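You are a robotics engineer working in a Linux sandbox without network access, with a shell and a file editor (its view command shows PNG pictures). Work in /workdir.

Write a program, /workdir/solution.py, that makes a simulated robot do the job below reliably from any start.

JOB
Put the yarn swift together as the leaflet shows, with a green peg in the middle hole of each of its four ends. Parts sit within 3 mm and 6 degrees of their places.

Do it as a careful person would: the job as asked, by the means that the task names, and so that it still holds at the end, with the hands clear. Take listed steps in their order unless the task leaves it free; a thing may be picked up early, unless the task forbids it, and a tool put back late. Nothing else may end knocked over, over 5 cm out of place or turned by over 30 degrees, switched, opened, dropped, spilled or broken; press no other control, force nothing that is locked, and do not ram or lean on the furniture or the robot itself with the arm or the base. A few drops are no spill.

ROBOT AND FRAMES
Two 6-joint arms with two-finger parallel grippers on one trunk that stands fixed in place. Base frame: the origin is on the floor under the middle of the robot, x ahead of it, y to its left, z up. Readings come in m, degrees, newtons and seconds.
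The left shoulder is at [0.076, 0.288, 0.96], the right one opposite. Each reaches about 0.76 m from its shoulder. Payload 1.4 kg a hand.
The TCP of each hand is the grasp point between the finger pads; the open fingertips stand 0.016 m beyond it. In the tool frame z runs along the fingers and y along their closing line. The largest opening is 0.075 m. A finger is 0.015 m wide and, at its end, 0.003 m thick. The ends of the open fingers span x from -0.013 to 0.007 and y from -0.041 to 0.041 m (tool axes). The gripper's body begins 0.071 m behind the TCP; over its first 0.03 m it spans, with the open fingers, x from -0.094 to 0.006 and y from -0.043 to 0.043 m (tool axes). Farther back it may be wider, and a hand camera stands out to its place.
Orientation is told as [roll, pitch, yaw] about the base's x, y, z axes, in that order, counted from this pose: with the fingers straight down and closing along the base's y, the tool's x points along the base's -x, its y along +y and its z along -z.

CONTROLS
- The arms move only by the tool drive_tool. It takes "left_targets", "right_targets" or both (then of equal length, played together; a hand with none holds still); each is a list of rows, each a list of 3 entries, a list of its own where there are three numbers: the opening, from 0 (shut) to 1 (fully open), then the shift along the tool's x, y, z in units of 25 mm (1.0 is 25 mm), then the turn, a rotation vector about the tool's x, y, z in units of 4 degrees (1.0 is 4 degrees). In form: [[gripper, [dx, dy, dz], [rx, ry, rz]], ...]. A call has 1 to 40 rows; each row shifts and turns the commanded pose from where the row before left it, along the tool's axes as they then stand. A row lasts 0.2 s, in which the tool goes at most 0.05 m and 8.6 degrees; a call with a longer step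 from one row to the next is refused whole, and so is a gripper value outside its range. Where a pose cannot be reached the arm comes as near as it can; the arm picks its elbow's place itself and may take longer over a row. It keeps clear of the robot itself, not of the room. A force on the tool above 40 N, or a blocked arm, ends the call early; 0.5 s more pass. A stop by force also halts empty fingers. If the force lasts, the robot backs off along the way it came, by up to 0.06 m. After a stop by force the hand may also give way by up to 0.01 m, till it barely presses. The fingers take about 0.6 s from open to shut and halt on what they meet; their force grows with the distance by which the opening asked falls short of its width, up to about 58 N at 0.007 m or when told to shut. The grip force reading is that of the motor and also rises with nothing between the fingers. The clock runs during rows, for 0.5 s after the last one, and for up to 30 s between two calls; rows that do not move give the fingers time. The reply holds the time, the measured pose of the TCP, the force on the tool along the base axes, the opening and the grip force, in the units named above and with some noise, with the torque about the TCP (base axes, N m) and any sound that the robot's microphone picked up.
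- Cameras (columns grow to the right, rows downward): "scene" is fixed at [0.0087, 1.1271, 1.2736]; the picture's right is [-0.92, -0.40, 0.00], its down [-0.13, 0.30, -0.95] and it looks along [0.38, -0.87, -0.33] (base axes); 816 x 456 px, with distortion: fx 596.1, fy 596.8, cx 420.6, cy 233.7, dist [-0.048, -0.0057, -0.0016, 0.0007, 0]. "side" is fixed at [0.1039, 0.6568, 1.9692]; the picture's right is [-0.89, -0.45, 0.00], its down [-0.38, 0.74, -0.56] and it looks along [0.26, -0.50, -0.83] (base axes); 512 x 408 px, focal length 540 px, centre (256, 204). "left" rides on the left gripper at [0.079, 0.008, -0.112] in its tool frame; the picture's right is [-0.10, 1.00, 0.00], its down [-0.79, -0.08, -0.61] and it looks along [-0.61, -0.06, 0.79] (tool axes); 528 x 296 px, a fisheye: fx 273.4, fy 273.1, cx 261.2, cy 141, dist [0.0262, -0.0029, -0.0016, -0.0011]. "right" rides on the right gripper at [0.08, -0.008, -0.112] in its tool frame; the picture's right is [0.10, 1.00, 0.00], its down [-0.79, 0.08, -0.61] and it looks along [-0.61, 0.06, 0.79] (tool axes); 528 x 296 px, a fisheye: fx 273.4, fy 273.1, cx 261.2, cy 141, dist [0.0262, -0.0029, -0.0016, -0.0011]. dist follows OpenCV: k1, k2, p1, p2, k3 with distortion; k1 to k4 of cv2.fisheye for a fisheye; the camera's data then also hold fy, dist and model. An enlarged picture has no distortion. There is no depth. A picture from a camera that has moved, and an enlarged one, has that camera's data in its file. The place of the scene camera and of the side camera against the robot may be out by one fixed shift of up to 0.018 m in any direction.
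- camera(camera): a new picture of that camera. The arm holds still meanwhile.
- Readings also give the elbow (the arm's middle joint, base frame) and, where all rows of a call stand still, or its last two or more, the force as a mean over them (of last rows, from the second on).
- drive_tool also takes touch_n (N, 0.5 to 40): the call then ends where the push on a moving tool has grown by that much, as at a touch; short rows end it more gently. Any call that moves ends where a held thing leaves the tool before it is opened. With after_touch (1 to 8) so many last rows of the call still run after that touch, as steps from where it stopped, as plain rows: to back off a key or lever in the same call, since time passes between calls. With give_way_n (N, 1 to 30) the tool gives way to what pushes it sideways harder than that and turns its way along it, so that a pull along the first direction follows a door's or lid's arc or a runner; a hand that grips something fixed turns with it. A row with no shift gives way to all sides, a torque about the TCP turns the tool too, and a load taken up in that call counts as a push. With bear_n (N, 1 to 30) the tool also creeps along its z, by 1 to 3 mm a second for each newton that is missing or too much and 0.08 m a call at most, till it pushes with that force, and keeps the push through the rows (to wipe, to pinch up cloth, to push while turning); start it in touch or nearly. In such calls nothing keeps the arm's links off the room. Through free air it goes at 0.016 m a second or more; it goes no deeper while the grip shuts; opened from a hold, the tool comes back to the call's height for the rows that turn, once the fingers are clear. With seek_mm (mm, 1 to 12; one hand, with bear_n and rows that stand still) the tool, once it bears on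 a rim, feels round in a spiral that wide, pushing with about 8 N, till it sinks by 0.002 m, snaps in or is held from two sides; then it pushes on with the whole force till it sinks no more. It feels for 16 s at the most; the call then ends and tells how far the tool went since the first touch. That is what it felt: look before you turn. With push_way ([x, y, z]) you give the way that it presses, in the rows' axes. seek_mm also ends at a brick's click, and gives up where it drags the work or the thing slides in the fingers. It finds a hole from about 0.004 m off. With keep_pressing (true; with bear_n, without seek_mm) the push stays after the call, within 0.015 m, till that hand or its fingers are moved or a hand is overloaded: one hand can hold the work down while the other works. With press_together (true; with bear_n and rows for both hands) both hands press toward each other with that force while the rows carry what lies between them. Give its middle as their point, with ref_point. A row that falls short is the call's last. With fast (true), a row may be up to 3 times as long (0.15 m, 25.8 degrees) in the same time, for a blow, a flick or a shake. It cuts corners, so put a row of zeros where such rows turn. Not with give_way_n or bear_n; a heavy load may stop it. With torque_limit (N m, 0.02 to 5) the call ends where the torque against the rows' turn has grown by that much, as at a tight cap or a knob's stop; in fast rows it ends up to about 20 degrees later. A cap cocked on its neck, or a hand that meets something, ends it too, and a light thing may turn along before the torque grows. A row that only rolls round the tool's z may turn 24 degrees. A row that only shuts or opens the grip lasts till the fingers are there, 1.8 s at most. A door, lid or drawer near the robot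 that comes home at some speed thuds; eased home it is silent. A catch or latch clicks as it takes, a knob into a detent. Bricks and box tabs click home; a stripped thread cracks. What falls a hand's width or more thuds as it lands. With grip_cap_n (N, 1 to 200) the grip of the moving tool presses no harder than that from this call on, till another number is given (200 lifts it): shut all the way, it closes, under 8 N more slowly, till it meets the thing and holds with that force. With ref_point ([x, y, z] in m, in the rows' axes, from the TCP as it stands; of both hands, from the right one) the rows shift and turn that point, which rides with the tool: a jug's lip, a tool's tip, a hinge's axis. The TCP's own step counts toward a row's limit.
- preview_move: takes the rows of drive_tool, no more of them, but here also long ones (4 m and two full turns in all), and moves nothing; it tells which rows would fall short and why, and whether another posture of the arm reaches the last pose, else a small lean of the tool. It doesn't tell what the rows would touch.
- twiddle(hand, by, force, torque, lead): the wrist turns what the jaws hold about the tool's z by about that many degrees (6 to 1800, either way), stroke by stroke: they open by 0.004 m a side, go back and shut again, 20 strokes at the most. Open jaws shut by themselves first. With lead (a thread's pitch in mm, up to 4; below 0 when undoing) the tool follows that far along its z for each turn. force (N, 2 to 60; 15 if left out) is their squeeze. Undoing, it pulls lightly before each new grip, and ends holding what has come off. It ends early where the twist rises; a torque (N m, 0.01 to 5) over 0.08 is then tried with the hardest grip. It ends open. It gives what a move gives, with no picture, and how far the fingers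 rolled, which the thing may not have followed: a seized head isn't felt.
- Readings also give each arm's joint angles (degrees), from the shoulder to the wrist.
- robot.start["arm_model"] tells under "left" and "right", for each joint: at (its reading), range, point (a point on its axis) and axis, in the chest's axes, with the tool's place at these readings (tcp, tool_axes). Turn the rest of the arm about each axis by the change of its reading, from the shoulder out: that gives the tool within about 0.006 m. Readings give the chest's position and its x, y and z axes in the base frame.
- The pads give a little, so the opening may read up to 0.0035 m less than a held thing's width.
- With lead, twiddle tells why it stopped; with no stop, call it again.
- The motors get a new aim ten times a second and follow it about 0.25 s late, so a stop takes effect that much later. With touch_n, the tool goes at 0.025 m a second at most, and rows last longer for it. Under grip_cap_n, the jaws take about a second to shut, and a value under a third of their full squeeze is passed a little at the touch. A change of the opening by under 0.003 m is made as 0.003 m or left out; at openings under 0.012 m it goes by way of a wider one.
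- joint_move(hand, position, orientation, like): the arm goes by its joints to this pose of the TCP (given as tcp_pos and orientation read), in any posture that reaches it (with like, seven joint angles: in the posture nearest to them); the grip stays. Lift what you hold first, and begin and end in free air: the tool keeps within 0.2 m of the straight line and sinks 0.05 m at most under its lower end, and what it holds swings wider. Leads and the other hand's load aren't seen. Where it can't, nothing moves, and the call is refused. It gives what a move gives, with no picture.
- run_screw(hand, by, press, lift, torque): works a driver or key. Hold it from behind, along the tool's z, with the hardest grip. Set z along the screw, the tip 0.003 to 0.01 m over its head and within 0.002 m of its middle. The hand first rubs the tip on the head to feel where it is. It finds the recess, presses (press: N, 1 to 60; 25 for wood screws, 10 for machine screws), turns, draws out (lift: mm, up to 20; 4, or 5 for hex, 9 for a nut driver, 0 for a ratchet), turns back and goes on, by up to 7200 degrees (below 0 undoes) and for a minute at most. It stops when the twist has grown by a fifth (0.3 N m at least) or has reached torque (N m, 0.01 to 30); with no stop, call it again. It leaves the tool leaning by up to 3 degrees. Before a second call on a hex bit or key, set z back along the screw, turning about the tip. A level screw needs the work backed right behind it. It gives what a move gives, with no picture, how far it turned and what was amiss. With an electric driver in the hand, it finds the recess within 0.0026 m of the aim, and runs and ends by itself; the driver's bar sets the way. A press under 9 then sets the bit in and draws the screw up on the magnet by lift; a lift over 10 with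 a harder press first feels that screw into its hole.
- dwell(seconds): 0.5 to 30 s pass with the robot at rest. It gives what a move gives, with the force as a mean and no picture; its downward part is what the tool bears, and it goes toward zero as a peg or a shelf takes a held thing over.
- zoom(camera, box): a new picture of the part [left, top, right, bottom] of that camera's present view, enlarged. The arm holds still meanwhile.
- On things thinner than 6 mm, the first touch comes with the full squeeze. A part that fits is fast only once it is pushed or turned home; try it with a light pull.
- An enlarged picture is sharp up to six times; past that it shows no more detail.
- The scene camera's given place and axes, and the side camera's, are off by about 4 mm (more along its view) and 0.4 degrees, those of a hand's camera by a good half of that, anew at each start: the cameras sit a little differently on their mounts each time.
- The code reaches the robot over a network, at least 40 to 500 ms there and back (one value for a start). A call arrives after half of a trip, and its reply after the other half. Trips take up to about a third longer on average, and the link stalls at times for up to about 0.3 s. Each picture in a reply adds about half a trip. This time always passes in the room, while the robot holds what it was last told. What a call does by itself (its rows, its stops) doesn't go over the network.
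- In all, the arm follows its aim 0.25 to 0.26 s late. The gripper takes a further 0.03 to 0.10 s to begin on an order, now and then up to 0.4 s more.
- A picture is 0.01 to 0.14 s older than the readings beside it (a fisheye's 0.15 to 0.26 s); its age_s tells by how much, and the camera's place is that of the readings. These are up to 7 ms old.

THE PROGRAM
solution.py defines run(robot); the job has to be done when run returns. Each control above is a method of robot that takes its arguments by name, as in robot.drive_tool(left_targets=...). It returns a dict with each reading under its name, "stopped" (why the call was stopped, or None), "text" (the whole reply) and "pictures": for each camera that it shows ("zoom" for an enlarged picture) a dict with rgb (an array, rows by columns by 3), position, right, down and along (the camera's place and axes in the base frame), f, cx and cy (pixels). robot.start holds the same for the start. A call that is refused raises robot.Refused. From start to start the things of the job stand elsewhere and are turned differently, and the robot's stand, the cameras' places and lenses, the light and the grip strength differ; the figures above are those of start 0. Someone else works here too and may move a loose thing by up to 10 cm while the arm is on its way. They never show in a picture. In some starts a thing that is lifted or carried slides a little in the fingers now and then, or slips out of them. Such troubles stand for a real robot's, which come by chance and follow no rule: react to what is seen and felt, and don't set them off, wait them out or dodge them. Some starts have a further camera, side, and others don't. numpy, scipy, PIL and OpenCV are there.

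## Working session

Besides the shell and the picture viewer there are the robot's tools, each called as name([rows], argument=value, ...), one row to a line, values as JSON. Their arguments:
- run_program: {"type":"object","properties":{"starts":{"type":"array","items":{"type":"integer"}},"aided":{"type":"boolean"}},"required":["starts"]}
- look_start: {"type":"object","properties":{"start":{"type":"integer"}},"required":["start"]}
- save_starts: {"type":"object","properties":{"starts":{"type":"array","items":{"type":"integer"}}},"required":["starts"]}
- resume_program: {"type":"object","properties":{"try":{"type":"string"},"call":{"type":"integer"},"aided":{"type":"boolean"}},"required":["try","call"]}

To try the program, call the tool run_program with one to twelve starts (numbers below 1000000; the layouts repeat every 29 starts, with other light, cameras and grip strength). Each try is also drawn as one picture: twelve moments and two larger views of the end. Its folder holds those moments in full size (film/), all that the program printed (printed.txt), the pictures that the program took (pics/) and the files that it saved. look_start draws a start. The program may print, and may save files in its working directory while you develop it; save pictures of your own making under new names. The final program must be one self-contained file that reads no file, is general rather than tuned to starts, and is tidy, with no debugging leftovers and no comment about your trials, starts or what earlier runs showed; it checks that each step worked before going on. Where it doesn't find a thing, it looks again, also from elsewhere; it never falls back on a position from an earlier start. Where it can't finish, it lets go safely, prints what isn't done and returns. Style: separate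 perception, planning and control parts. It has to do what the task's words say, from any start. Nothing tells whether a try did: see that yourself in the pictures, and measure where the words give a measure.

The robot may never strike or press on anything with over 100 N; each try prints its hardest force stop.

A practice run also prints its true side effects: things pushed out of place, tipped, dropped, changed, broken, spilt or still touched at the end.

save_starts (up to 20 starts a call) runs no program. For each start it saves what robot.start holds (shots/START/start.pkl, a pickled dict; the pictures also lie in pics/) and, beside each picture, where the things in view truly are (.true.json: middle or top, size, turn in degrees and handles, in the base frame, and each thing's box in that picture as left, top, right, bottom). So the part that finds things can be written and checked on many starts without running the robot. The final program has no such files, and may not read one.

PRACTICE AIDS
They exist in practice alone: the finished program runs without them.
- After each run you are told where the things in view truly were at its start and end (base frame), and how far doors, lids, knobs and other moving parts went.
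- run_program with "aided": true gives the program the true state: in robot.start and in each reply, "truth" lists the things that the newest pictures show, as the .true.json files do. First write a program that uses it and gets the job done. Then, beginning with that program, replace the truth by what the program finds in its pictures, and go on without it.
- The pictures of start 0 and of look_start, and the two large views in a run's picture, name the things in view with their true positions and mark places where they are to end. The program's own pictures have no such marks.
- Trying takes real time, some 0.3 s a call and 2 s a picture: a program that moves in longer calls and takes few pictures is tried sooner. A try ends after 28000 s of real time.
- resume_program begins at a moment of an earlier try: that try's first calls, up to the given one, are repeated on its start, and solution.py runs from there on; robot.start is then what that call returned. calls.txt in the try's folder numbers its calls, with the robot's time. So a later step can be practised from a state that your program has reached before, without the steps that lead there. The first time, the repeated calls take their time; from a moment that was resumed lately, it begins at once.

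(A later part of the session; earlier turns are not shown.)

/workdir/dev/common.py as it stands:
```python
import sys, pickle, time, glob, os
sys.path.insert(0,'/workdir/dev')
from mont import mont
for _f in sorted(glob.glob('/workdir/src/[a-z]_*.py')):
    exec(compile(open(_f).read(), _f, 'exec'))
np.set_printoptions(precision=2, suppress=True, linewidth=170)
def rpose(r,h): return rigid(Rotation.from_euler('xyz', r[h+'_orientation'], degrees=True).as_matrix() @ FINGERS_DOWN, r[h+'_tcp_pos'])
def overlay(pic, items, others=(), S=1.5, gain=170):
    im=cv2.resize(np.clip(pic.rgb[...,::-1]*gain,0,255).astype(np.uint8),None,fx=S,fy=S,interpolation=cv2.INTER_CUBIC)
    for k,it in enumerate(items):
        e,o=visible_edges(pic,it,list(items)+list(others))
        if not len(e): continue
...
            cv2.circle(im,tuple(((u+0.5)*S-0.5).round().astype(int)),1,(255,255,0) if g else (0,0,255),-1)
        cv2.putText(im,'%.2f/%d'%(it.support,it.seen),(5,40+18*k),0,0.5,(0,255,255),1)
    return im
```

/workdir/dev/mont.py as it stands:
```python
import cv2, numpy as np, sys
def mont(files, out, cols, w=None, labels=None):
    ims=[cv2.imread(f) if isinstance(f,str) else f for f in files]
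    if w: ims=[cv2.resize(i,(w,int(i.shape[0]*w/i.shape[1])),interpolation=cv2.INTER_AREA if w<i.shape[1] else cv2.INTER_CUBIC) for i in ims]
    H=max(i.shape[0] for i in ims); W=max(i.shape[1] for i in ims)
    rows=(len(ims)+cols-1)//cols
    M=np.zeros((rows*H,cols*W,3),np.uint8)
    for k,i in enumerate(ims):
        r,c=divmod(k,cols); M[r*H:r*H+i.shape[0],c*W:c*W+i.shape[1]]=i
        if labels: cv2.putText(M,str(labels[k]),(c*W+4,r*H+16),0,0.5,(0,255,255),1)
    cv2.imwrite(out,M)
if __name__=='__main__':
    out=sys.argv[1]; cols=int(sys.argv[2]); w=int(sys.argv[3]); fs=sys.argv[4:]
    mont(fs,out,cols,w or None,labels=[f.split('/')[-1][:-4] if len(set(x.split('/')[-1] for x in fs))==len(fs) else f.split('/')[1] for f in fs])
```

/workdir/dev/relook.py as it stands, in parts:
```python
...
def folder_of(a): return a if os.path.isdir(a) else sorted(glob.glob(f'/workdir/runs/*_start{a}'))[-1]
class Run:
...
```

```bash
cd /workdir; cat src/c_planning.py src/d_control.py; cat dev/z_debug.py dev/relook.py dev/tr.sh
```

```text
# ======================================================================================
# Planning
# ======================================================================================

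SIDES = {"left": 1, "right": -1}
PEG_HOLE = HOLE_OFFSETS[1]
DISC_SEAT = (BAR_HEIGHT + DISC_HEIGHT) / 2
ARM_SEAT = BAR_HEIGHT + DISC_HEIGHT
SHIFTING_COST = 15.0    # what it takes to be worth moving the base before building on it


@dataclass
class Grip:
    """A way to hold a part."""
    tool: np.ndarray    # the tool's pose in the part's frame
    width: float
    opening: float      # of the fingers on the way to the part and away from it
    depth: float        # how far the fingertips reach down past the part's top
    cost: float


@dataclass
class Transfer:
    """How one hand takes a part, turned by spin about its axis, and sets it down again."""
    side: str
    grip: Grip
    spin: float
    seat_spin: float
    cost: float


def grip_at(x, tip_height, tilt):
    """The tool pose whose lowest fingertip corner is at this height."""
    drop = 0.016 * np.cos(np.radians(tilt)) + 0.005 * np.sin(np.radians(tilt))
    return shift(x, 0, tip_height + drop) @ pointing(tilt)


def grips_for(shape):
    """The grips that suit a part, and the turns about its axis that leave it the same."""
    if shape is DISC:
        return [Grip(grip_at(-0.012 * np.sin(np.radians(tilt)) - 0.002, -0.0035, tilt), 2 * DISC_RADIUS, 0.066,
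                     0.01, (tilt / 12)**2) for tilt in (5, 15, 25, 35, 42)], range(0, 360, 15)
    if shape.colour == GREEN:
        return [Grip(grip_at(0.0, PEG_LENGTH - 0.03, tilt), 2 * PEG_RADIUS, 0.04, 0.03, ((tilt - 20) / 10)**2)
                for tilt in (10, 20, 28, 35, 42)], range(0, 360, 15)
    return [Grip(grip_at(-offset, -0.0045, tilt), BAR_WIDTH, 0.052, 0.014,
                 ((tilt - 15) / 9)**2 + 700 * (offset - 0.048))
            for tilt in (5, 15, 25, 35) for offset in (0.048, 0.065)], (0, 180)


def nearest_gap(points, things):
    return min([item.shape.distance(carry(inverse(item.pose), points)).min() for item in things], default=1.0)


def reach_cost(margin):
    return np.where(margin > 2, np.maximum(38 - margin, 0)**2 / 30, np.inf)


def crowding_cost(tool, opening, things):
    fingers, body = (carry(tool, points) for points in gripper_points(opening))
    raised_things = [item for item in things if item.shape is not BOARD]
    gap = min(nearest_gap(fingers, raised_things), nearest_gap(body, things) - 0.005,
              body[:, 2].min() - TABLE - 0.005)
    return 2000 * max(0.0, 0.012 - gap) if gap > 0 else 100 - 5000 * gap


def best_spin(arm, pose, grip, spins, things):
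    """The cheapest way to have the tool at a part in this pose: its cost and its spin."""
    tools = np.array([pose @ turn("z", spin) @ grip.tool for spin in spins])
    costs = reach_cost(np.minimum(arm.margin(tools), arm.margin(raised(tools, 0.05))))
    costs = costs + 0.02 * abs(arm.read_joints(tools)[0][:, 5])
    best = (np.inf, 0.0)
    for k in np.argsort(costs):
        if costs[k] < best[0]:
            best = min(best, (costs[k] + crowding_cost(tools[k], grip.opening, things), spins[k]))
    return best


def plan_transfer(arms, item, seat, things):
    """The easiest way for one hand to bring the item to its seat, or None."""
    grips, spins = grips_for(item.shape)
    plans = []
    for arm, grip in itertools.product(arms, grips):
        (take, spin), (put, seat_spin) = (best_spin(arm, pose, grip, spins, things) for pose in (item.pose, seat))
        plans.append(Transfer(arm.side, grip, spin, seat_spin, take + put + grip.cost))
    best = min(plans, key=lambda plan: plan.cost)
    return best if np.isfinite(best.cost) else None


def footprint(half_length, step=0.02):
    """Points around a bar that lies along x."""
    xs = np.linspace(-half_length, half_length, round(2 * half_length / step) + 1)
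    return np.array([(x, y, 0) for x in xs for y in (-BAR_WIDTH / 2, BAR_WIDTH / 2)])


def site_costs(sites, bar_arm, peg_arm, boards, loose):
    """What it would cost to build the swift with its base at each of these poses."""
    def cheapest(arm, seats, shape, spins):
        costs = [reach_cost(arm.margin(raised(seats @ turn("z", spin) @ grip.tool, 0.04))) + grip.cost
                 for grip in grips_for(shape)[0] for spin in spins]
        return np.min(costs, axis=0)

    costs = sum(2 * cheapest(bar_arm, sites @ level(0, 0, ARM_SEAT, yaw), FOOT, (0, 180)) for yaw in (0, 90))
    for yaw in range(0, 360, 90):
        holes = (sites @ turn("z", yaw) @ shift(PEG_HOLE, 0, ARM_SEAT + BAR_HEIGHT / 2))[:, :3, 3]
        away = holes - ARM_ROOT[peg_arm.side]
        seats = np.tile(np.eye(4), (len(sites), 1, 1))
        seats[:, :3, 3] = holes
        seats[:, :3, :3] = Rotation.from_rotvec(np.outer(np.arctan2(away[:, 1], away[:, 0]), UP)).as_matrix()
        costs = costs + cheapest(peg_arm, seats, PEG, (0,))
    bar = footprint(FOOT_LENGTH / 2)
    cross = np.r_[bar, carry(turn("z", 90), bar)]
    feet = (cross @ sites[:, :3, :3].transpose(0, 2, 1) + sites[:, None, :3, 3]).reshape(-1, 3)
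    gaps = [np.ones(len(feet))]
    for item in boards + loose:
        feet[:, 2] = item.place[2] - 0.002 * (item.shape is BOARD)
        gaps.append(item.shape.distance(carry(inverse(item.pose), feet)) - 0.02 * (item.shape is DISC))
    gap = np.min(gaps, axis=0).reshape(len(sites), -1).min(axis=1)
    return costs + np.where(gap > 0.012, 1000 * np.maximum(0.03 - gap, 0), np.inf)


def plan_site(arms, scene):
    """Where to build: the base's own pose, or a pose between the boards that suits both arms."""
    base, boards = scene.things["base"], scene.boards()
    loose = scene.besides("base", *BOARDS)
    bar_arm, peg_arm = sorted(arms, key=lambda arm: -SIDES[arm.side] * scene.things["cross foot"].place[1])
    rim = np.concatenate([carry(board.pose, board.shape.edges["point"]) for board in boards])
    table = cv2.convexHull(rim[:, :2].astype(np.float32))
    sites = np.array([level(x, y, TABLE + BAR_HEIGHT / 2, yaw)
                      for x in np.arange(0.3, 0.66, 0.015) for y in np.arange(-0.27, 0.28, 0.015)
                      if cv2.pointPolygonTest(table, (x, y), True) > 0.115 for yaw in range(0, 180, 15)])
    costs = site_costs(np.r_[base.pose[None], sites], bar_arm, peg_arm, boards, loose)
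    best = (costs[0], None)
    for k in np.argsort(costs[1:])[:40]:
        if costs[k + 1] + SHIFTING_COST < best[0]:
            transfer = plan_transfer(arms, base, sites[k], scene.besides("base"))
            if transfer:
                best = min(best, (costs[k + 1] + SHIFTING_COST + 0.2 * transfer.cost, k), key=lambda pair: pair[0])
    return None if best[1] is None else sites[best[1]]


def overview(arm, point, swing=0.0, distance=0.45):
    """A tool pose from which the hand's camera has the surroundings of the point in clear view."""
    away = np.subtract(point[:2], ARM_ROOT[arm.side][:2])
    yaw = np.degrees(np.arctan2(away[1], away[0])) + swing
    poses = np.array([level(*point[:2], TABLE, yaw) @ pointing(tilt) @ turn("y", -18) @ shift(z=-distance)
                      @ turn("y", 18) @ shift(-0.079, 0, 0.112) for tilt in (10, 20, 30, 40, 50)])
    return poses[np.argmax(np.minimum(arm.margin(poses), 20))]


def blend(side, start, end, shares):
    """Poses on the straight line between two, turning as the joints would."""
    first, last = joints_of(side, np.array([start, end]))[0]
    poses = [forward(side, first + share * (last - first)) for share in shares]
    return [rigid(pose[:3, :3], start[:3, 3] + share * (end - start)[:3, 3]) for pose, share in zip(poses, shares)]


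def plan_route(arm, start, goal, opening, load, things):
    """Waypoints to the goal: straight if the way is free, else as little higher as needed."""
    points = np.concatenate([*gripper_points(opening), load])

    def gap(poses):
        return nearest_gap(np.concatenate([carry(pose, points) for pose in poses]), things)

    needed = min(0.018, 0.9 * gap([start]), 0.9 * gap([goal]))
    for lift in np.arange(0.0, 0.2, 0.02):
        height = min(start[2, 3], goal[2, 3]) + lift
        first, last = (raised(pose, max(0.0, height - pose[2, 3])) for pose in (start, goal))
        if gap(blend(arm.side, first, last, np.linspace(0, 1, 25))) >= needed:
            break
    return [first, last, goal]


# ======================================================================================
# Control
# ======================================================================================

ROW_SHIFT, ROW_TURN, ROWS_PER_CALL = 0.025, 4.0, 40
LARGEST_LAG = np.array([0.006, 0.006, 0.02, 0.03, 0.03, 0.03])
WIDE_VIEW = np.radians([-41, -31, 41, 31])


class Mishap(Exception):
    """A step went wrong in a way that calls for a fresh look and another go."""


class Hand:
    """One arm with its gripper and camera; all poses are true ones, as far as they are known."""

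    def __init__(self, robot, side):
        self.robot, self.side, self.arm = robot, side, ArmModel(side)
        self._note(robot.start)
        self.lens = robot.start["pictures"][side]
        self.mount = inverse(self.read) @ camera_pose(self.lens)
        self.aim, self.order = self.read, min(1.0, self.opening / FULL_OPENING)
        self.lag, self.gains = np.zeros(6), None

    def _note(self, reply):
        angles = reply[f"{self.side}_orientation"]
        self.read = rigid(Rotation.from_euler("xyz", angles, degrees=True).as_matrix() @ FINGERS_DOWN,
                          reply[f"{self.side}_tcp_pos"])
        self.opening = reply[f"{self.side}_gripper_width"]

    @property
    def pose(self):
        return self.arm.true_pose(self.read)

    def _drive(self, aims, **options):
        """Sends the commanded pose through the aims; returns why it was stopped, if it was."""
        aims = [self.aim, *aims, aims[-1]]
        steps = [untwist(inverse(first) @ second) for first, second in zip(aims, aims[1:])]
        rows = [[self.order, (step[:3] / ROW_SHIFT).tolist(), (np.degrees(step[3:]) / ROW_TURN).tolist()]
                for step in steps]
        for first in range(0, len(rows), ROWS_PER_CALL):
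            reply = self.robot.drive_tool(**{f"{self.side}_targets": rows[first:first + ROWS_PER_CALL]}, **options)
            self._note(reply)
            if reply["stopped"]:
                self.aim = self.read
                return reply["stopped"]
        self.aim = aims[-1]
        return None

    def _glide(self, waypoints, pace):
        """Rows' aims through the waypoints, easing in and out of each leg."""
        aims, start = [], self.aim
        for end in waypoints:
            joints = joints_of(self.side, np.array([start, end]))[0]
            distance, angle = apart(start, end)
            count = int(np.ceil(max(distance / pace, angle / 4, np.ptp(joints, axis=0).max() / 4.5) - 0.01))
            shares = (1 - np.cos(np.pi * np.arange(1, count) / max(count, 1))) / 2
            aims += blend(self.side, start, end, shares) + [end] * (count > 0)
            start = end
        return aims or [start]

    def move(self, *waypoints, pace=0.025):
        """Goes through free air; ends within a few millimetres of the last waypoint."""
        stopped = self._drive(self._glide([self.arm.read_pose(pose) for pose in waypoints], pace))
        distance, angle = apart(self.aim, self.read)
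        if distance > 0.03 or angle > 5:
            self.aim = self.read
        return stopped

    def nudge(self, *waypoints, pace=0.008, touching=False):
        """Goes through poses nearby, making up for what the arm trails its command by in free air."""
        if not touching:
            self.lag = np.clip(sway_between(self.read, self.aim), -LARGEST_LAG, LARGEST_LAG)
        goals = [self.arm.read_pose(pose) for pose in waypoints]
        return self._drive(self._glide([swayed(goal[:3, 3], self.lag) @ goal for goal in goals], pace))

    def give(self, point):
        """The motion by which the soft arm yields to one newton that pushes up at the point."""
        joints, tip = joints_of(self.side, self.read)[0], self.pose[:3, 3]
        slopes = np.array([sway_between(self.read, forward(self.side, joints + 0.01 * step)) for step in np.eye(6)])
        slopes /= np.radians(0.01)
        return slopes.T @ (slopes @ np.r_[UP, np.cross(point - tip, UP)] / JOINT_STIFFNESS)

    def press(self, point, force):
        """Pushes straight down at the point with about this force, and lets up again."""
        low = swayed(self.aim[:3, 3], -force * self.give(point)) @ self.aim
        return self._drive(blend(self.side, self.aim, low, [0.2, 0.4, 0.6, 0.8, 1, 1, 1, 0.6, 0.3, 0]))

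    def set_opening(self, opening):
        self.order = opening / FULL_OPENING
        self._drive([self.aim] * 3)

    def view_of(self, points):
        """The angles, left, top, right and bottom, within which the camera sees the points."""
        local = carry(inverse(self.pose @ self.mount), points)
        angles = unit(local[:, :2]) * np.arctan2(np.hypot(local[:, 0], local[:, 1]), local[:, 2])[:, None]
        return np.r_[angles.min(axis=0) - 0.05, angles.max(axis=0) + 0.05]

    def picture(self, view=WIDE_VIEW):
        height, width = self.lens["rgb"].shape[:2]
        box = np.clip(view * self.lens["f"] + [self.lens["cx"], self.lens["cy"]] * 2, 0, [width, height] * 2)
        shot = self.robot.zoom(camera=self.side, box=[int(edge) for edge in box])["pictures"]["zoom"]
        self.read = camera_pose(shot) @ inverse(self.mount)
        picture = Picture(shot, self.mount, *self.arm.expect(self.read), self.opening, self.gains)
        self.gains = picture.gains
        return picture

    def learn(self, picture, corrected):
        self.arm.learn(self.read, picture.doubt, corrected.tool, corrected.doubt)


# ---- development tracing (not part of the final program)
import pickle as _pickle, time as _time, traceback as _tb
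_LOG = open("trace.txt", "w")
_REC = []
_STATE = dict(call=0, pic=0, t=0.0, truth=None)
def _p(*a): print(*a, file=_LOG, flush=True)
def _f(v, n=1): return "[" + " ".join(f"{x:.{n}f}" for x in np.ravel(v)) + "]"
def _d(a, b):
    e = untwist(inverse(a) @ b); return _f(e[:3] * 1000) + _f(np.degrees(e[3:]))
class _Robot:
    def __init__(self, robot): self._r, self.start, self.Refused = robot, robot.start, robot.Refused
    def __getattr__(self, name):
        def call(**kw):
            r = getattr(self._r, name)(**kw)
            _STATE["call"] += 1; _STATE["t"] = r.get("time_s", _STATE["t"]); _STATE["last"] = r
            keep = {k: v for k, v in r.items() if k not in ("pictures", "text", "arm_model")}
            keep["pictures"] = {c: {k: v for k, v in p.items() if k != "rgb"} for c, p in (r.get("pictures") or {}).items()}
            _REC.append((name, kw, keep))
            for line in r.get("text", "").splitlines():
                if "sound" in line or "heard" in line or "stopped" in line or "short" in line: _p("   !!", _STATE["call"], line[:200])
            return r
        return call
def _wrap(cls, name, before=None, after=None):
    inner = getattr(cls, name)
    def outer(self, *a, **k):
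        if before: before(self, *a, **k)
        out = inner(self, *a, **k)
        if after: after(self, out, *a, **k)
        return out
    setattr(cls, name, outer)
_SHORT = {"one board": "B1", "other board": "B2", "base": "ba", "cross foot": "ft", "lower arm": "lo", "upper arm": "up", "disc": "di",
          "first peg": "p1", "second peg": "p2", "third peg": "p3", "fourth peg": "p4"}
_TRUE = {"base": "swift base", "cross foot": "dark cross foot", "disc": "bearing disc", "lower arm": "swift arm", "upper arm": "swift arm"}
def _off(name, item):
    c = [t["centre"][:2] for t in _STATE["last"].get("truth") or [] if t["name"].endswith(_TRUE.get(name) or ("yarn peg" if "peg" in name else "board"))]
    return min((item.place[:2] - np.array(x) for x in c), key=np.linalg.norm) * 1000 if c else None
def _looked(self, seen, *a, **k):
    th = self.scene.things
    s = " ".join(f"{_SHORT.get(n, n)}{min(99, th[n].support * 100):.0f}" for n in th if n in seen)
    offs = [o for o in (_off(n, th[n]) for n in seen) if o is not None]
    if offs: s += " W" + _f(np.median(offs, axis=0), 0)
    extra = ""
    step = _STATE.get("step")
    if step and step.name in th and step.name in seen:
        if self.load:
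            extra = " seat" + _d(self.seat(step) @ turn("z", _STATE["plan"].seat_spin), th[step.name].pose) + " hand" + _d(inverse(_STATE["plan"].grip.tool), self.in_hand)
        elif k.get("unsure"):
            extra = " sits" + _f(np.array(misfit(th[step.name].pose, self.seat(step))) * [1000, 1000, 1, 1])
        elif "plan" in _STATE:
            extra = " grasp" + _d(th[step.name].pose, self.hand.pose @ inverse(_STATE["plan"].grip.tool))
    if k.get("missing"):
        extra += "\n      " + " ".join(f"{_SHORT[n]}{_f(th[n].place, 3)}y{yaw_of(th[n].pose):.0f}l{lean_of(th[n].pose):.1f}" for n in th if n in seen) + "\n      errors" + _f(self.hand.arm.errors)
    _p(f"  #{_STATE['call']} {self.hand.side[0]} {s}{extra}")
_LOOKS = {}
def _plain(item):
    d = dict(vars(item)); d["shape"] = [k for k, v in globals().items() if v is item.shape][0]; return d
def _looking(self, *a, **k):
    h, sc = self.hand, self.scene
    _LOOKS[_STATE["call"] + 1] = copy.deepcopy(dict(args=a, kw=k, side=h.side, arm=vars(h.arm), hand=dict(read=h.read, opening=h.opening, gains=h.gains, mount=h.mount),
        scene={n: v for n, v in vars(sc).items() if n != "things"}, things={n: _plain(i) for n, i in sc.things.items()}, load=self.load, in_hand=self.in_hand))
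_wrap(Builder, "look", before=_looking, after=_looked)
def _taking(self, name, plan):
    _STATE["plan"] = plan
    _p(f"TAKE {name} #{_STATE['call']} t={_STATE['t']} {plan.side} tilt {lean_of(plan.grip.tool):.0f} x{plan.grip.tool[0,3]*1000:.0f} spins {plan.spin} {plan.seat_spin} cost {plan.cost:.0f} at {_f(self.scene.things[name].place, 3)}")
_wrap(Builder, "take", before=_taking)
_wrap(Builder, "perform", before=lambda self, step: (_STATE.update(step=step), _STATE.pop("plan", None), _p(f"STEP {step.name} seat {_f(self.seat(step)[:3,3],3)} yaw {yaw_of(self.seat(step)):.0f}")))
_wrap(Builder, "search", before=lambda self, name, *a, **k: _p("SEARCH", name))
_wrap(Builder, "drift", after=lambda self, out, step: _p("    aim: drift in seat frame", _f((self.seat(step) @ turn("z", _STATE["plan"].seat_spin))[:2, :2].T @ out, 2)))
_wrap(Hand, "press", after=lambda self, out, point, force: _p(f"    press {force:.0f}"))
_wrap(Hand, "nudge", after=lambda self, out, *a, **k: _p(f"     nudge err{_f((self.pose - a[-1])[:3, 3] * 1000)} lag{_f(self.lag[:3] * 1000)} F{_f(_STATE['last'][self.side + '_force'], 0)} w{self.opening*1000:.1f}"))
_wrap(Hand, "set_opening", after=lambda self, out, o: _p(f"     jaw {o*1000:.0f} -> {self.opening*1000:.1f}"))
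_run = run
def run(robot):
    t0 = _time.time()
    try: _run(_Robot(robot))
    except Exception:
        _p(_tb.format_exc()); raise
    finally:
        _p(f"END real {_time.time() - t0:.0f}s cpu {_time.process_time():.0f}s calls {_STATE['call']}")
        _pickle.dump(dict(start=robot.start, calls=_REC, looks=_LOOKS), open("rec.pkl", "wb"))
"""relook.py RUN call[:fit] ... : repeats these looks with the present source from the recorded state; overlays them"""
from common import *
def folder_of(a): return a if os.path.isdir(a) else sorted(glob.glob(f'/workdir/runs/*_start{a}'))[-1]
class Run:
    def __init__(s,folder):
        s.folder=folder; D=pickle.load(open(folder+'/rec.pkl','rb')); s.start,s.calls,s.looks=D['start'],D['calls'],D['looks']
        files=sorted(glob.glob(folder+'/pics/*_zoom.png'),key=lambda f:int(os.path.basename(f).split('_')[0]))
        s.files=dict(zip([n+1 for n,c in enumerate(s.calls) if c[0]=='zoom'],files))
    def zoom(s,**k):
        r=dict(s.calls[s.n-1][2]); r['pictures']={'zoom':dict(r['pictures']['zoom'],rgb=cv2.imread(s.files[s.n])[...,::-1])}; return r
    def builder(s,n):
        s.n=n; L=copy.deepcopy(s.looks[n]); b=Builder(s); b.hand=h=b.hands[L['side']]
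        vars(h.arm).update(L['arm']); vars(h).update(L['hand']); vars(b.scene).update(L['scene']); b.load,b.in_hand=L['load'],L['in_hand']
        names={f for f in Item.__dataclass_fields__}
        b.scene.things.update({k:Item(**{**{f:v for f,v in d.items() if f in names},'shape':globals()[d['shape']]}) for k,d in L['things'].items()})
        return b,L
    def look(s,n,**over):
        """(builder, seen, fits, picture)"""
        b,L=s.builder(n); G=fit.__globals__; inner=G['fit']; fits=[]
        def spy(picture,items,others=()):
            r=inner(picture,items,others); fits.append((picture,items,others,r)); return r
        G['fit']=spy; pics=[]; b.hand.learn=lambda p,q:pics.append(q)
        try: seen=b.look(*L['args'],**{**L['kw'],**over})
        finally: G['fit']=inner
        return b,seen,fits,pics[0]
    def truth(s,n): return s.calls[n-1][2].get('truth') or []
if __name__=='__main__':
    ims=[]; R=None
    for a in sys.argv[1:]:
        if a.startswith('s') or a.startswith('runs'): R=Run(folder_of(a[1:] if a[0]=='s' else a)); continue
        n=int(a.split(':')[0]); b,seen,fits,q=R.look(n)
        print(n,sorted(seen),len(fits),' | '.join(' '.join('%.2f/%d'%(i.support,i.seen) for i in f[3][1]) for f in fits[-6:]))
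        if ':' in a:
            p,items,others,(q,res)=fits[int(a.split(':')[1])]; im=overlay(q,res,others,S=1)
        else: im=overlay(q,[b.scene.things[k] for k in seen],[v for k,v in b.scene.things.items() if k not in seen and v.shape is not BOARD],S=1)
        cv2.putText(im,a,(5,18),0,0.6,(0,255,0),2); ims.append(im)
    mont(ims,'/workdir/dev/m1.png',min(3,len(ims)))
#!/bin/sh
# tr.sh START [from-pattern] : newest trace of a start
f=$(ls -d /workdir/runs/*_start$1 | tail -1)/trace.txt
sed -n "/${2:-.}/,\$p" $f | grep -v -E "^ +(nudge|jaw|errors)" | cut -c1-${3:-150}
```

```bash
cd /workdir; python3 dev/relook.py s0 217 219 223 227 235 239:0; sed -n '/STEP cross/,/STEP disc/p' runs/018_start0/trace.txt | grep -v errors | cut -c1-130 | sed -n 14,75p
```

```text
217 ['second peg', 'upper arm'] 36 0.12/165 | 0.12/173 | 0.19/185 | 0.13/77 | 0.90/103 | 0.76/190 0.93/100
219 ['second peg', 'upper arm'] 2 0.79/189 | 0.82/189 1.00/110
223 ['second peg', 'upper arm'] 5 0.65/174 | 0.17/169 | 0.30/172 | 0.89/177 | 0.88/176 1.00/122
227 ['second peg', 'upper arm'] 2 0.88/190 | 0.88/190 1.00/105
235 ['second peg', 'upper arm'] 36 0.12/164 | 0.12/173 | 0.19/176 | 1.00/120 | 0.98/116 | 0.65/176 1.00/120
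239 ['second peg'] 37 0.22/169 | 0.20/174 | 0.17/128 | 0.22/125 | 0.71/166 0.20/125 | 0.71/166
  #43 l ba97 ft96 W[-7 -4] seat[0.4 0.5 62.4][0.1 0.4 -0.1] hand[0.7 1.0 0.1][0.3 -0.3 -0.8]
     nudge err[0.5 -1.2 -0.2] lag[1.9 -3.8 0.7] F[1 -1 -1] w33.1
  #45 l ba94 ft95 W[-7 -3] seat[0.9 -1.9 56.2][-0.2 0.0 -0.4] hand[0.7 1.1 0.0][0.3 -0.3 -0.7]
     nudge err[0.4 -1.5 -2.4] lag[2.7 -3.1 0.8] F[1 -0 -1] w33.1
  #47 l ba92 ft96 W[-7 -3] seat[0.2 -1.8 53.6][-0.0 0.1 -0.3] hand[0.7 1.1 0.0][0.2 -0.3 -0.7]
     nudge err[1.2 -0.3 0.1] lag[3.4 -1.9 3.0] F[0 -1 -0] w33.1
  #49 l ba92 ft95 W[-7 -2] seat[0.1 -1.2 56.5][0.2 -0.1 -0.3] hand[0.7 1.1 0.1][0.4 -0.3 -0.7]
     nudge err[2.2 -2.2 4.9] lag[3.3 -2.0 2.7] F[3 -1 -1] w33.1
  #51 l ba89 ft92 W[-7 -2] seat[0.5 0.8 48.3][0.4 -0.4 0.3] hand[0.7 1.1 0.0][0.2 -0.3 -0.7]
     nudge err[1.2 -0.6 2.0] lag[3.3 -2.0 2.7] F[0 -1 -0] w33.1
    aim: drift in seat frame [0.74 0.68]
  #53 l ba92 ft94 W[-7 -2] seat[0.9 1.3 57.9][0.0 -0.2 0.5] hand[0.7 1.1 0.1][0.3 -0.4 -0.7]
     nudge err[0.8 -0.0 -1.5] lag[3.4 -1.9 0.4] F[1 -0 -0] w33.1
  #55 l ba89 ft97 W[-7 -3] seat[-1.3 -1.5 54.8][-0.3 0.1 0.0] hand[0.7 1.1 0.1][0.3 -0.3 -0.7]
     nudge err[2.6 -3.0 4.1] lag[3.7 -2.0 1.6] F[-0 -0 1] w33.1
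  #57 l ba90 ft90 W[-7 -3] seat[0.6 1.4 48.2][0.5 -0.8 -0.1] hand[0.7 1.1 0.1][0.2 -0.4 -0.7]
     nudge err[0.3 -0.5 -2.2] lag[3.7 -2.0 1.6] F[1 -1 -1] w33.1
    aim: drift in seat frame [0.73 0.68]
  #59 l ba87 ft96 W[-7 -4] seat[-1.0 -1.1 54.2][-0.2 -0.2 0.0] hand[0.7 1.1 0.2][0.2 -0.5 -0.7]
     nudge err[3.2 0.1 3.2] lag[4.5 -1.9 3.3] F[1 0 -1] w33.1
  #61 l ba93 ft96 W[-7 -3] seat[-1.4 2.0 59.4][0.3 0.2 0.1] hand[0.7 1.1 0.2][0.2 -0.5 -0.7]
     nudge err[1.4 0.2 -1.3] lag[2.4 -2.5 -0.1] F[1 -0 -1] w33.1
  #63 l ba90 ft96 W[-7 -3] seat[-2.0 0.2 54.8][0.1 0.2 0.0] hand[0.7 1.1 0.1][0.1 -0.4 -0.7]
     nudge err[2.6 -3.3 5.1] lag[2.4 -3.1 0.6] F[-0 -0 0] w33.1
  #65 l ba86 ft95 W[-8 -4] seat[0.3 1.8 49.3][0.5 -0.7 -0.1] hand[0.7 1.1 0.1][0.2 -0.5 -0.7]
     nudge err[-0.1 -1.7 -2.0] lag[2.4 -3.1 0.6] F[-1 -0 -0] w33.1
    aim: drift in seat frame [0.74 0.68]
  #67 l ba89 ft95 W[-8 -4] seat[-0.6 -0.7 54.0][-0.2 -0.2 0.1] hand[0.7 1.1 0.2][0.2 -0.5 -0.7]
     nudge err[0.5 0.2 -1.5] lag[3.5 -1.9 2.4] F[-3 2 -1] w33.1
  #69 l ba91 ft95 W[-8 -4] seat[-0.7 -1.9 55.0][-0.2 0.0 -0.0] hand[0.7 1.1 0.2][0.1 -0.5 -0.6]
     nudge err[3.0 -1.0 3.9] lag[3.7 -2.5 3.4] F[-1 0 -0] w33.1
  #71 l ba89 ft95 W[-8 -4] seat[0.6 1.0 47.4][0.5 -0.2 -0.1] hand[0.7 1.1 0.2][0.2 -0.5 -0.6]
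     nudge err[2.5 -0.1 2.4] lag[3.7 -2.5 3.4] F[0 -0 -1] w33.1
    aim: drift in seat frame [0.74 0.68]
  #73 l ba91 ft96 W[-7 -4] seat[1.2 1.3 58.7][0.3 0.1 0.2] hand[0.7 1.1 0.2][0.2 -0.5 -0.6]
     nudge err[1.1 -0.8 -0.8] lag[3.1 -2.9 0.7] F[-0 -0 -2] w33.1
  #75 l ba92 ft95 W[-7 -4] seat[-0.1 -0.7 55.3][0.0 0.2 0.2] hand[0.7 1.1 0.2][0.1 -0.5 -0.6]
     nudge err[1.7 -0.8 0.4] lag[3.0 -2.8 1.2] F[0 -0 -1] w33.1
  #77 l ba88 ft86 W[-7 -4] seat[0.7 0.9 43.7][0.2 -0.1 -0.2] hand[0.7 1.2 0.2][0.2 -0.5 -0.6]
     nudge err[1.7 -1.1 0.7] lag[3.0 -2.8 1.2] F[-0 -0 -1] w33.1
  #79 l ba96 ft97 W[-6 -5] seat[0.2 -0.3 22.8][0.5 -0.1 0.4] hand[0.7 1.2 0.1][0.2 -0.5 -0.6]
     nudge err[0.2 -0.2 0.9] lag[3.0 -2.8 1.2] F[-0 0 -0] w33.1
  #81 l ba98 ft98 W[-5 -5] seat[0.1 -0.3 1.7][0.0 -0.0 0.2] hand[0.8 1.1 -0.1][0.1 -0.3 -0.6]
     jaw 52 -> 52.2
  #84 l ba97 ft91 sits[0.1 0.3 0.7 0.0]
STEP disc seat [0.444 -0.030 0.764] yaw 0
```

View /workdir/dev/m1.png

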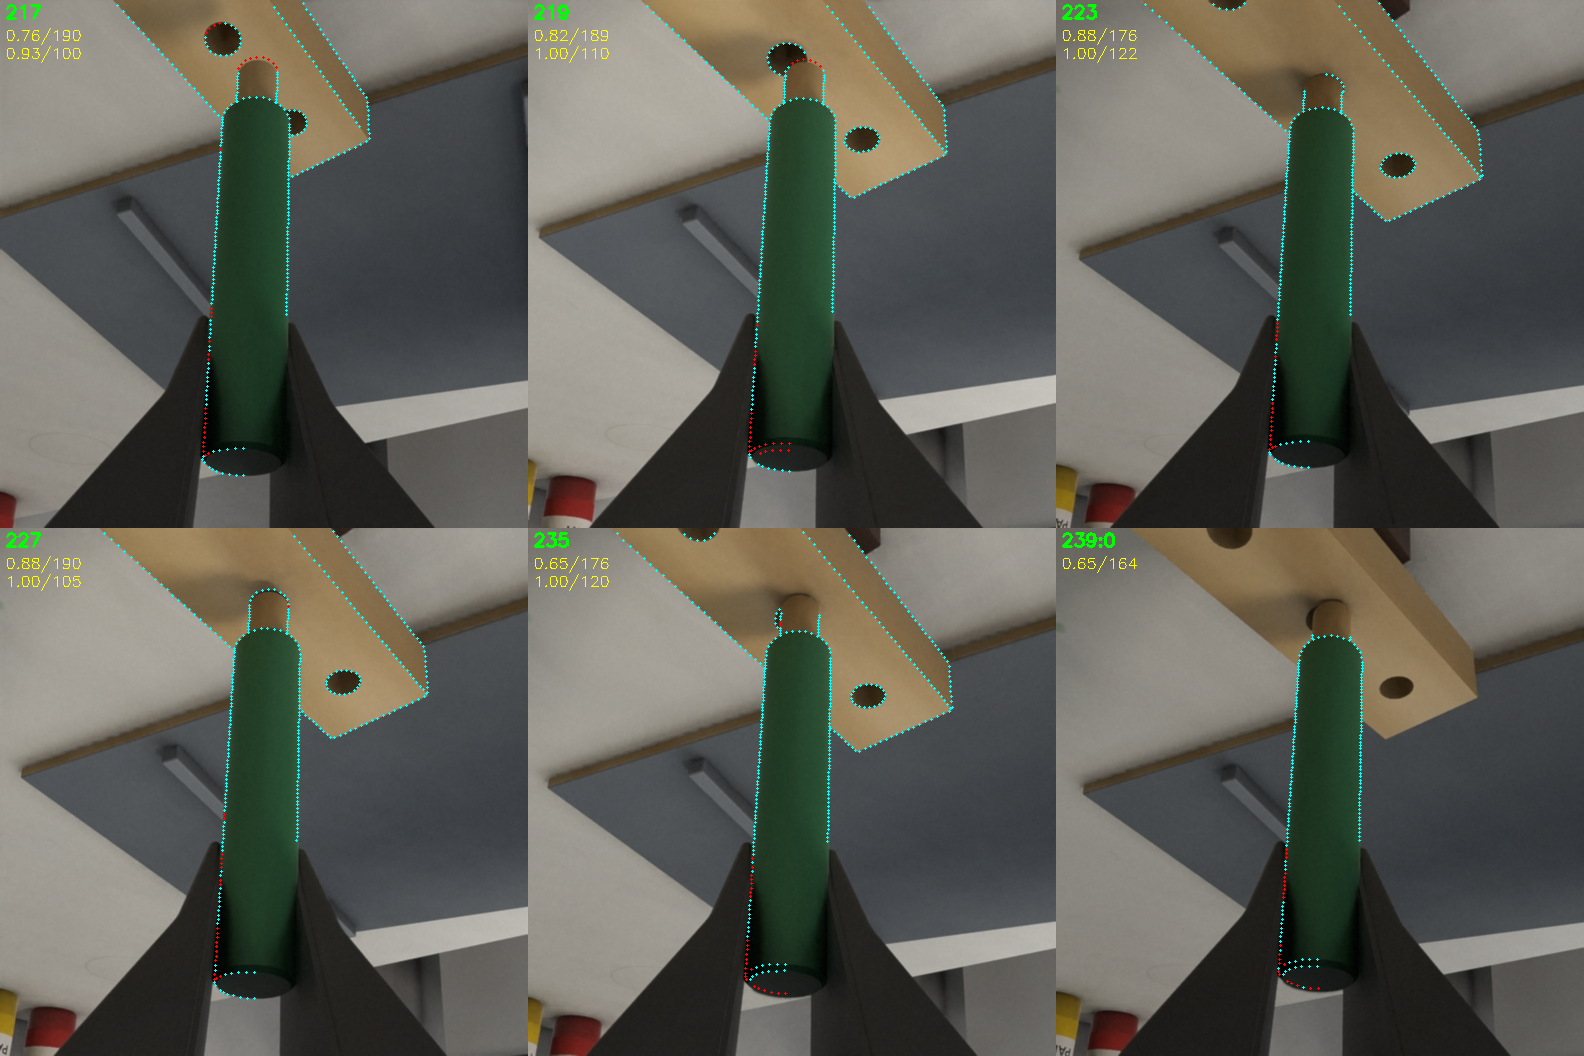

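```bash
cd /workdir; cat dev/common.py dev/crop.py; cat > dev/c2.py <<'EOF'
"""c2.py RUN scale call:x0,y0,w,h ... : enlarged raw crops of recorded zooms"""
from relook import *
R=Run(folder_of(sys.argv[1])); S=int(sys.argv[2]); ims=[]
for a in sys.argv[3:]:
    n,b=a.split(':'); x,y,w,h=map(int,b.split(','))
    im=cv2.imread(R.files[int(n)])[y:y+h,x:x+w]
    im=np.clip((im/255.)**0.7*1.15,0,1)*255
    im=cv2.resize(im.astype(np.uint8),None,fx=S,fy=S,interpolation=cv2.INTER_CUBIC); cv2.putText(im,n,(5,18),0,0.6,(0,255,0),2); ims.append(im)
mont(ims,'/workdir/dev/m1.png',min(4,len(ims)))
EOF
cd dev; python3 c2.py 0 4 217:210,30,95,95 221:220,35,95,95 223:215,50,95,95 227:220,45,95,95 231:220,45,95,95 235:225,50,95,95 239:225,55,95,95 217:195,410,95,95; grep -n "nudge\|#2[23]" ../runs/018_start0/trace.txt | tail -32 | cut -c1-130
```

```text
import sys, pickle, time, glob, os
sys.path.insert(0,'/workdir/dev')
from mont import mont
for _f in sorted(glob.glob('/workdir/src/[a-z]_*.py')):
    exec(compile(open(_f).read(), _f, 'exec'))
np.set_printoptions(precision=2, suppress=True, linewidth=170)
def rpose(r,h): return rigid(Rotation.from_euler('xyz', r[h+'_orientation'], degrees=True).as_matrix() @ FINGERS_DOWN, r[h+'_tcp_pos'])
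def overlay(pic, items, others=(), S=1.5, gain=170):
    im=cv2.resize(np.clip(pic.rgb[...,::-1]*gain,0,255).astype(np.uint8),None,fx=S,fy=S,interpolation=cv2.INTER_CUBIC)
    for k,it in enumerate(items):
        e,o=visible_edges(pic,it,list(items)+list(others))
        if not len(e): continue
        f=match_edges(pic,it.pose,e,o,2.0); P=carry(it.pose,e['point']); miss=edge_equations(pic,P,f)[0]
        for u,g in zip(pic.project(P)[0],f.valid&(abs(miss)<1.2)):
            cv2.circle(im,tuple(((u+0.5)*S-0.5).round().astype(int)),1,(255,255,0) if g else (0,0,255),-1)
        cv2.putText(im,'%.2f/%d'%(it.support,it.seen),(5,40+18*k),0,0.5,(0,255,255),1)
    return im
"""crop.py START call:l,t,r,b[:fit] ... enlarged crops, raw and overlaid"""
from replay import *
args=[a.split(':') for a in sys.argv[2:]]
F=fits_of(folder_of(sys.argv[1]),[int(a[0]) for a in args]); top=[];bot=[]
for a in args:
    l,t,r,b=map(int,a[1].split(',')); p,items,others,(q,res)=F[int(a[0])][int(a[2]) if len(a)>2 else -1]
    S=max(1,400//max(r-l,b-t))
    raw=cv2.resize((np.clip(q.rgb[...,::-1]/1.3,0,1)**0.7*255).astype(np.uint8),None,fx=S,fy=S,interpolation=cv2.INTER_CUBIC)
    top.append(raw[t*S:b*S,l*S:r*S]); bot.append(overlay(q,res,others,S=S,gain=230)[t*S:b*S,l*S:r*S])
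mont(top+bot,'/workdir/dev/m1.png',len(top))
182:     nudge err[0.1 -1.5 -0.1] lag[3.5 -3.9 2.7] F[1 1 -1] w33.3
185:     nudge err[1.2 -0.5 0.5] lag[4.7 -2.6 2.7] F[-0 -0 -2] w33.3
187:     nudge err[1.1 -0.6 -0.8] lag[4.6 -2.4 2.0] F[0 -1 -0] w33.3
189:     nudge err[0.6 -0.9 -0.2] lag[4.6 -1.9 2.7] F[-1 -1 -1] w33.3
191:     nudge err[1.9 -1.3 5.4] lag[5.2 -1.1 2.7] F[0 -1 2] w33.3
193:     nudge err[0.5 0.3 -0.9] lag[5.2 -1.1 2.7] F[-1 0 -0] w33.3
196:     nudge err[1.9 -0.7 2.4] lag[5.9 -1.6 3.3] F[0 0 -0] w33.3
198:     nudge err[0.6 0.1 2.3] lag[5.9 -1.6 3.3] F[-1 1 0] w33.3
207:     nudge err[-0.1 -0.9 -2.1] lag[1.2 -0.4 -2.0] F[-3 -0 -1] w40.3
209:     nudge err[0.9 0.1 2.1] lag[1.5 -0.0 -0.1] F[-1 0 0] w40.3
211:     nudge err[-0.2 -0.1 -1.9] lag[0.9 -0.4 -2.5] F[-1 0 0] w40.3
216:     nudge err[-1.9 0.8 -6.9] lag[-0.4 0.4 -3.6] F[1 1 -0] w14.6
219:     nudge err[0.2 0.0 1.7] lag[1.7 -0.7 2.9] F[0 1 0] w14.6
220:  #221 r p276 up99 W[5 -4] seat[-0.3 -0.0 23.5][-0.0 -1.1 -0.1] hand[1.4 2.8 0.1][-0.2 1.9 0.0]
221:     nudge err[1.5 1.1 3.4] lag[1.7 -0.6 0.9] F[-1 -1 -0] w14.6
222:  #223 r p288 up99 W[4 -4] seat[0.3 -0.3 13.9][0.2 0.9 -0.2] hand[0.6 2.8 0.9][-0.3 3.5 0.0]
223:     nudge err[1.5 0.4 1.2] lag[1.7 -0.6 0.9] F[0 1 0] w14.6
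225:  #225 r p282 up99 W[4 -4] seat[0.6 -0.2 23.3][0.2 -0.0 -0.2] hand[0.7 2.8 0.7][-0.3 3.5 0.0]
226:     nudge err[-0.7 -0.6 -3.6] lag[0.5 -1.2 -0.7] F[1 2 1] w14.6
227:  #227 r p288 up99 W[4 -4] seat[-3.2 -0.3 18.7][0.1 0.5 -0.2] hand[0.7 2.8 0.8][-0.4 3.5 0.0]
228:     nudge err[0.1 -0.7 -1.4] lag[0.5 -1.2 -0.7] F[1 1 0] w14.6
229:  #229 r p279 up99 W[3 -4] seat[-2.0 -0.9 21.1][0.1 -0.4 -0.3] hand[0.7 2.8 0.9][-0.2 3.1 0.0]
230:     nudge err[1.0 0.7 3.5] lag[0.6 -0.8 0.3] F[-0 -2 0] w14.6
231:  #231 r p270 up90 W[4 -3] seat[0.6 -0.4 14.7][0.4 -2.4 -0.7] hand[1.1 2.9 0.6][-0.1 1.5 0.0]
232:     nudge err[1.0 -0.0 5.0] lag[0.6 -0.8 0.3] F[0 0 1] w14.6
234:  #233 r p282 up99 W[3 -5] seat[-0.5 -0.5 25.8][-0.2 1.0 0.2] hand[0.7 2.8 1.0][-0.2 2.7 0.0]
235:     nudge err[-1.1 -0.5 -7.0] lag[-0.2 -0.9 -5.1] F[4 4 1] w14.6
236:  #235 r p265 up99 W[4 -4] seat[-2.9 1.2 15.0][-0.1 -0.6 0.2] hand[1.2 2.9 0.4][-0.1 1.7 0.0]
237:     nudge err[-0.5 -0.4 -1.4] lag[-0.2 -0.9 -5.1] F[0 0 1] w14.6
238:  #237 r p285 up99 W[4 -6] seat[-2.0 1.6 21.6][-0.5 1.2 0.5] hand[0.6 2.8 1.0][-0.3 2.7 0.1]
239:     nudge err[-0.3 1.5 -0.6] lag[-0.2 -0.1 -4.3] F[1 1 2] w14.6
240:  #239 r p271 W[10 -0] seat[3.5 2.5 5.4][0.2 -5.4 0.1] hand[4.8 3.1 -3.2][0.2 -3.0 0.1]
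```

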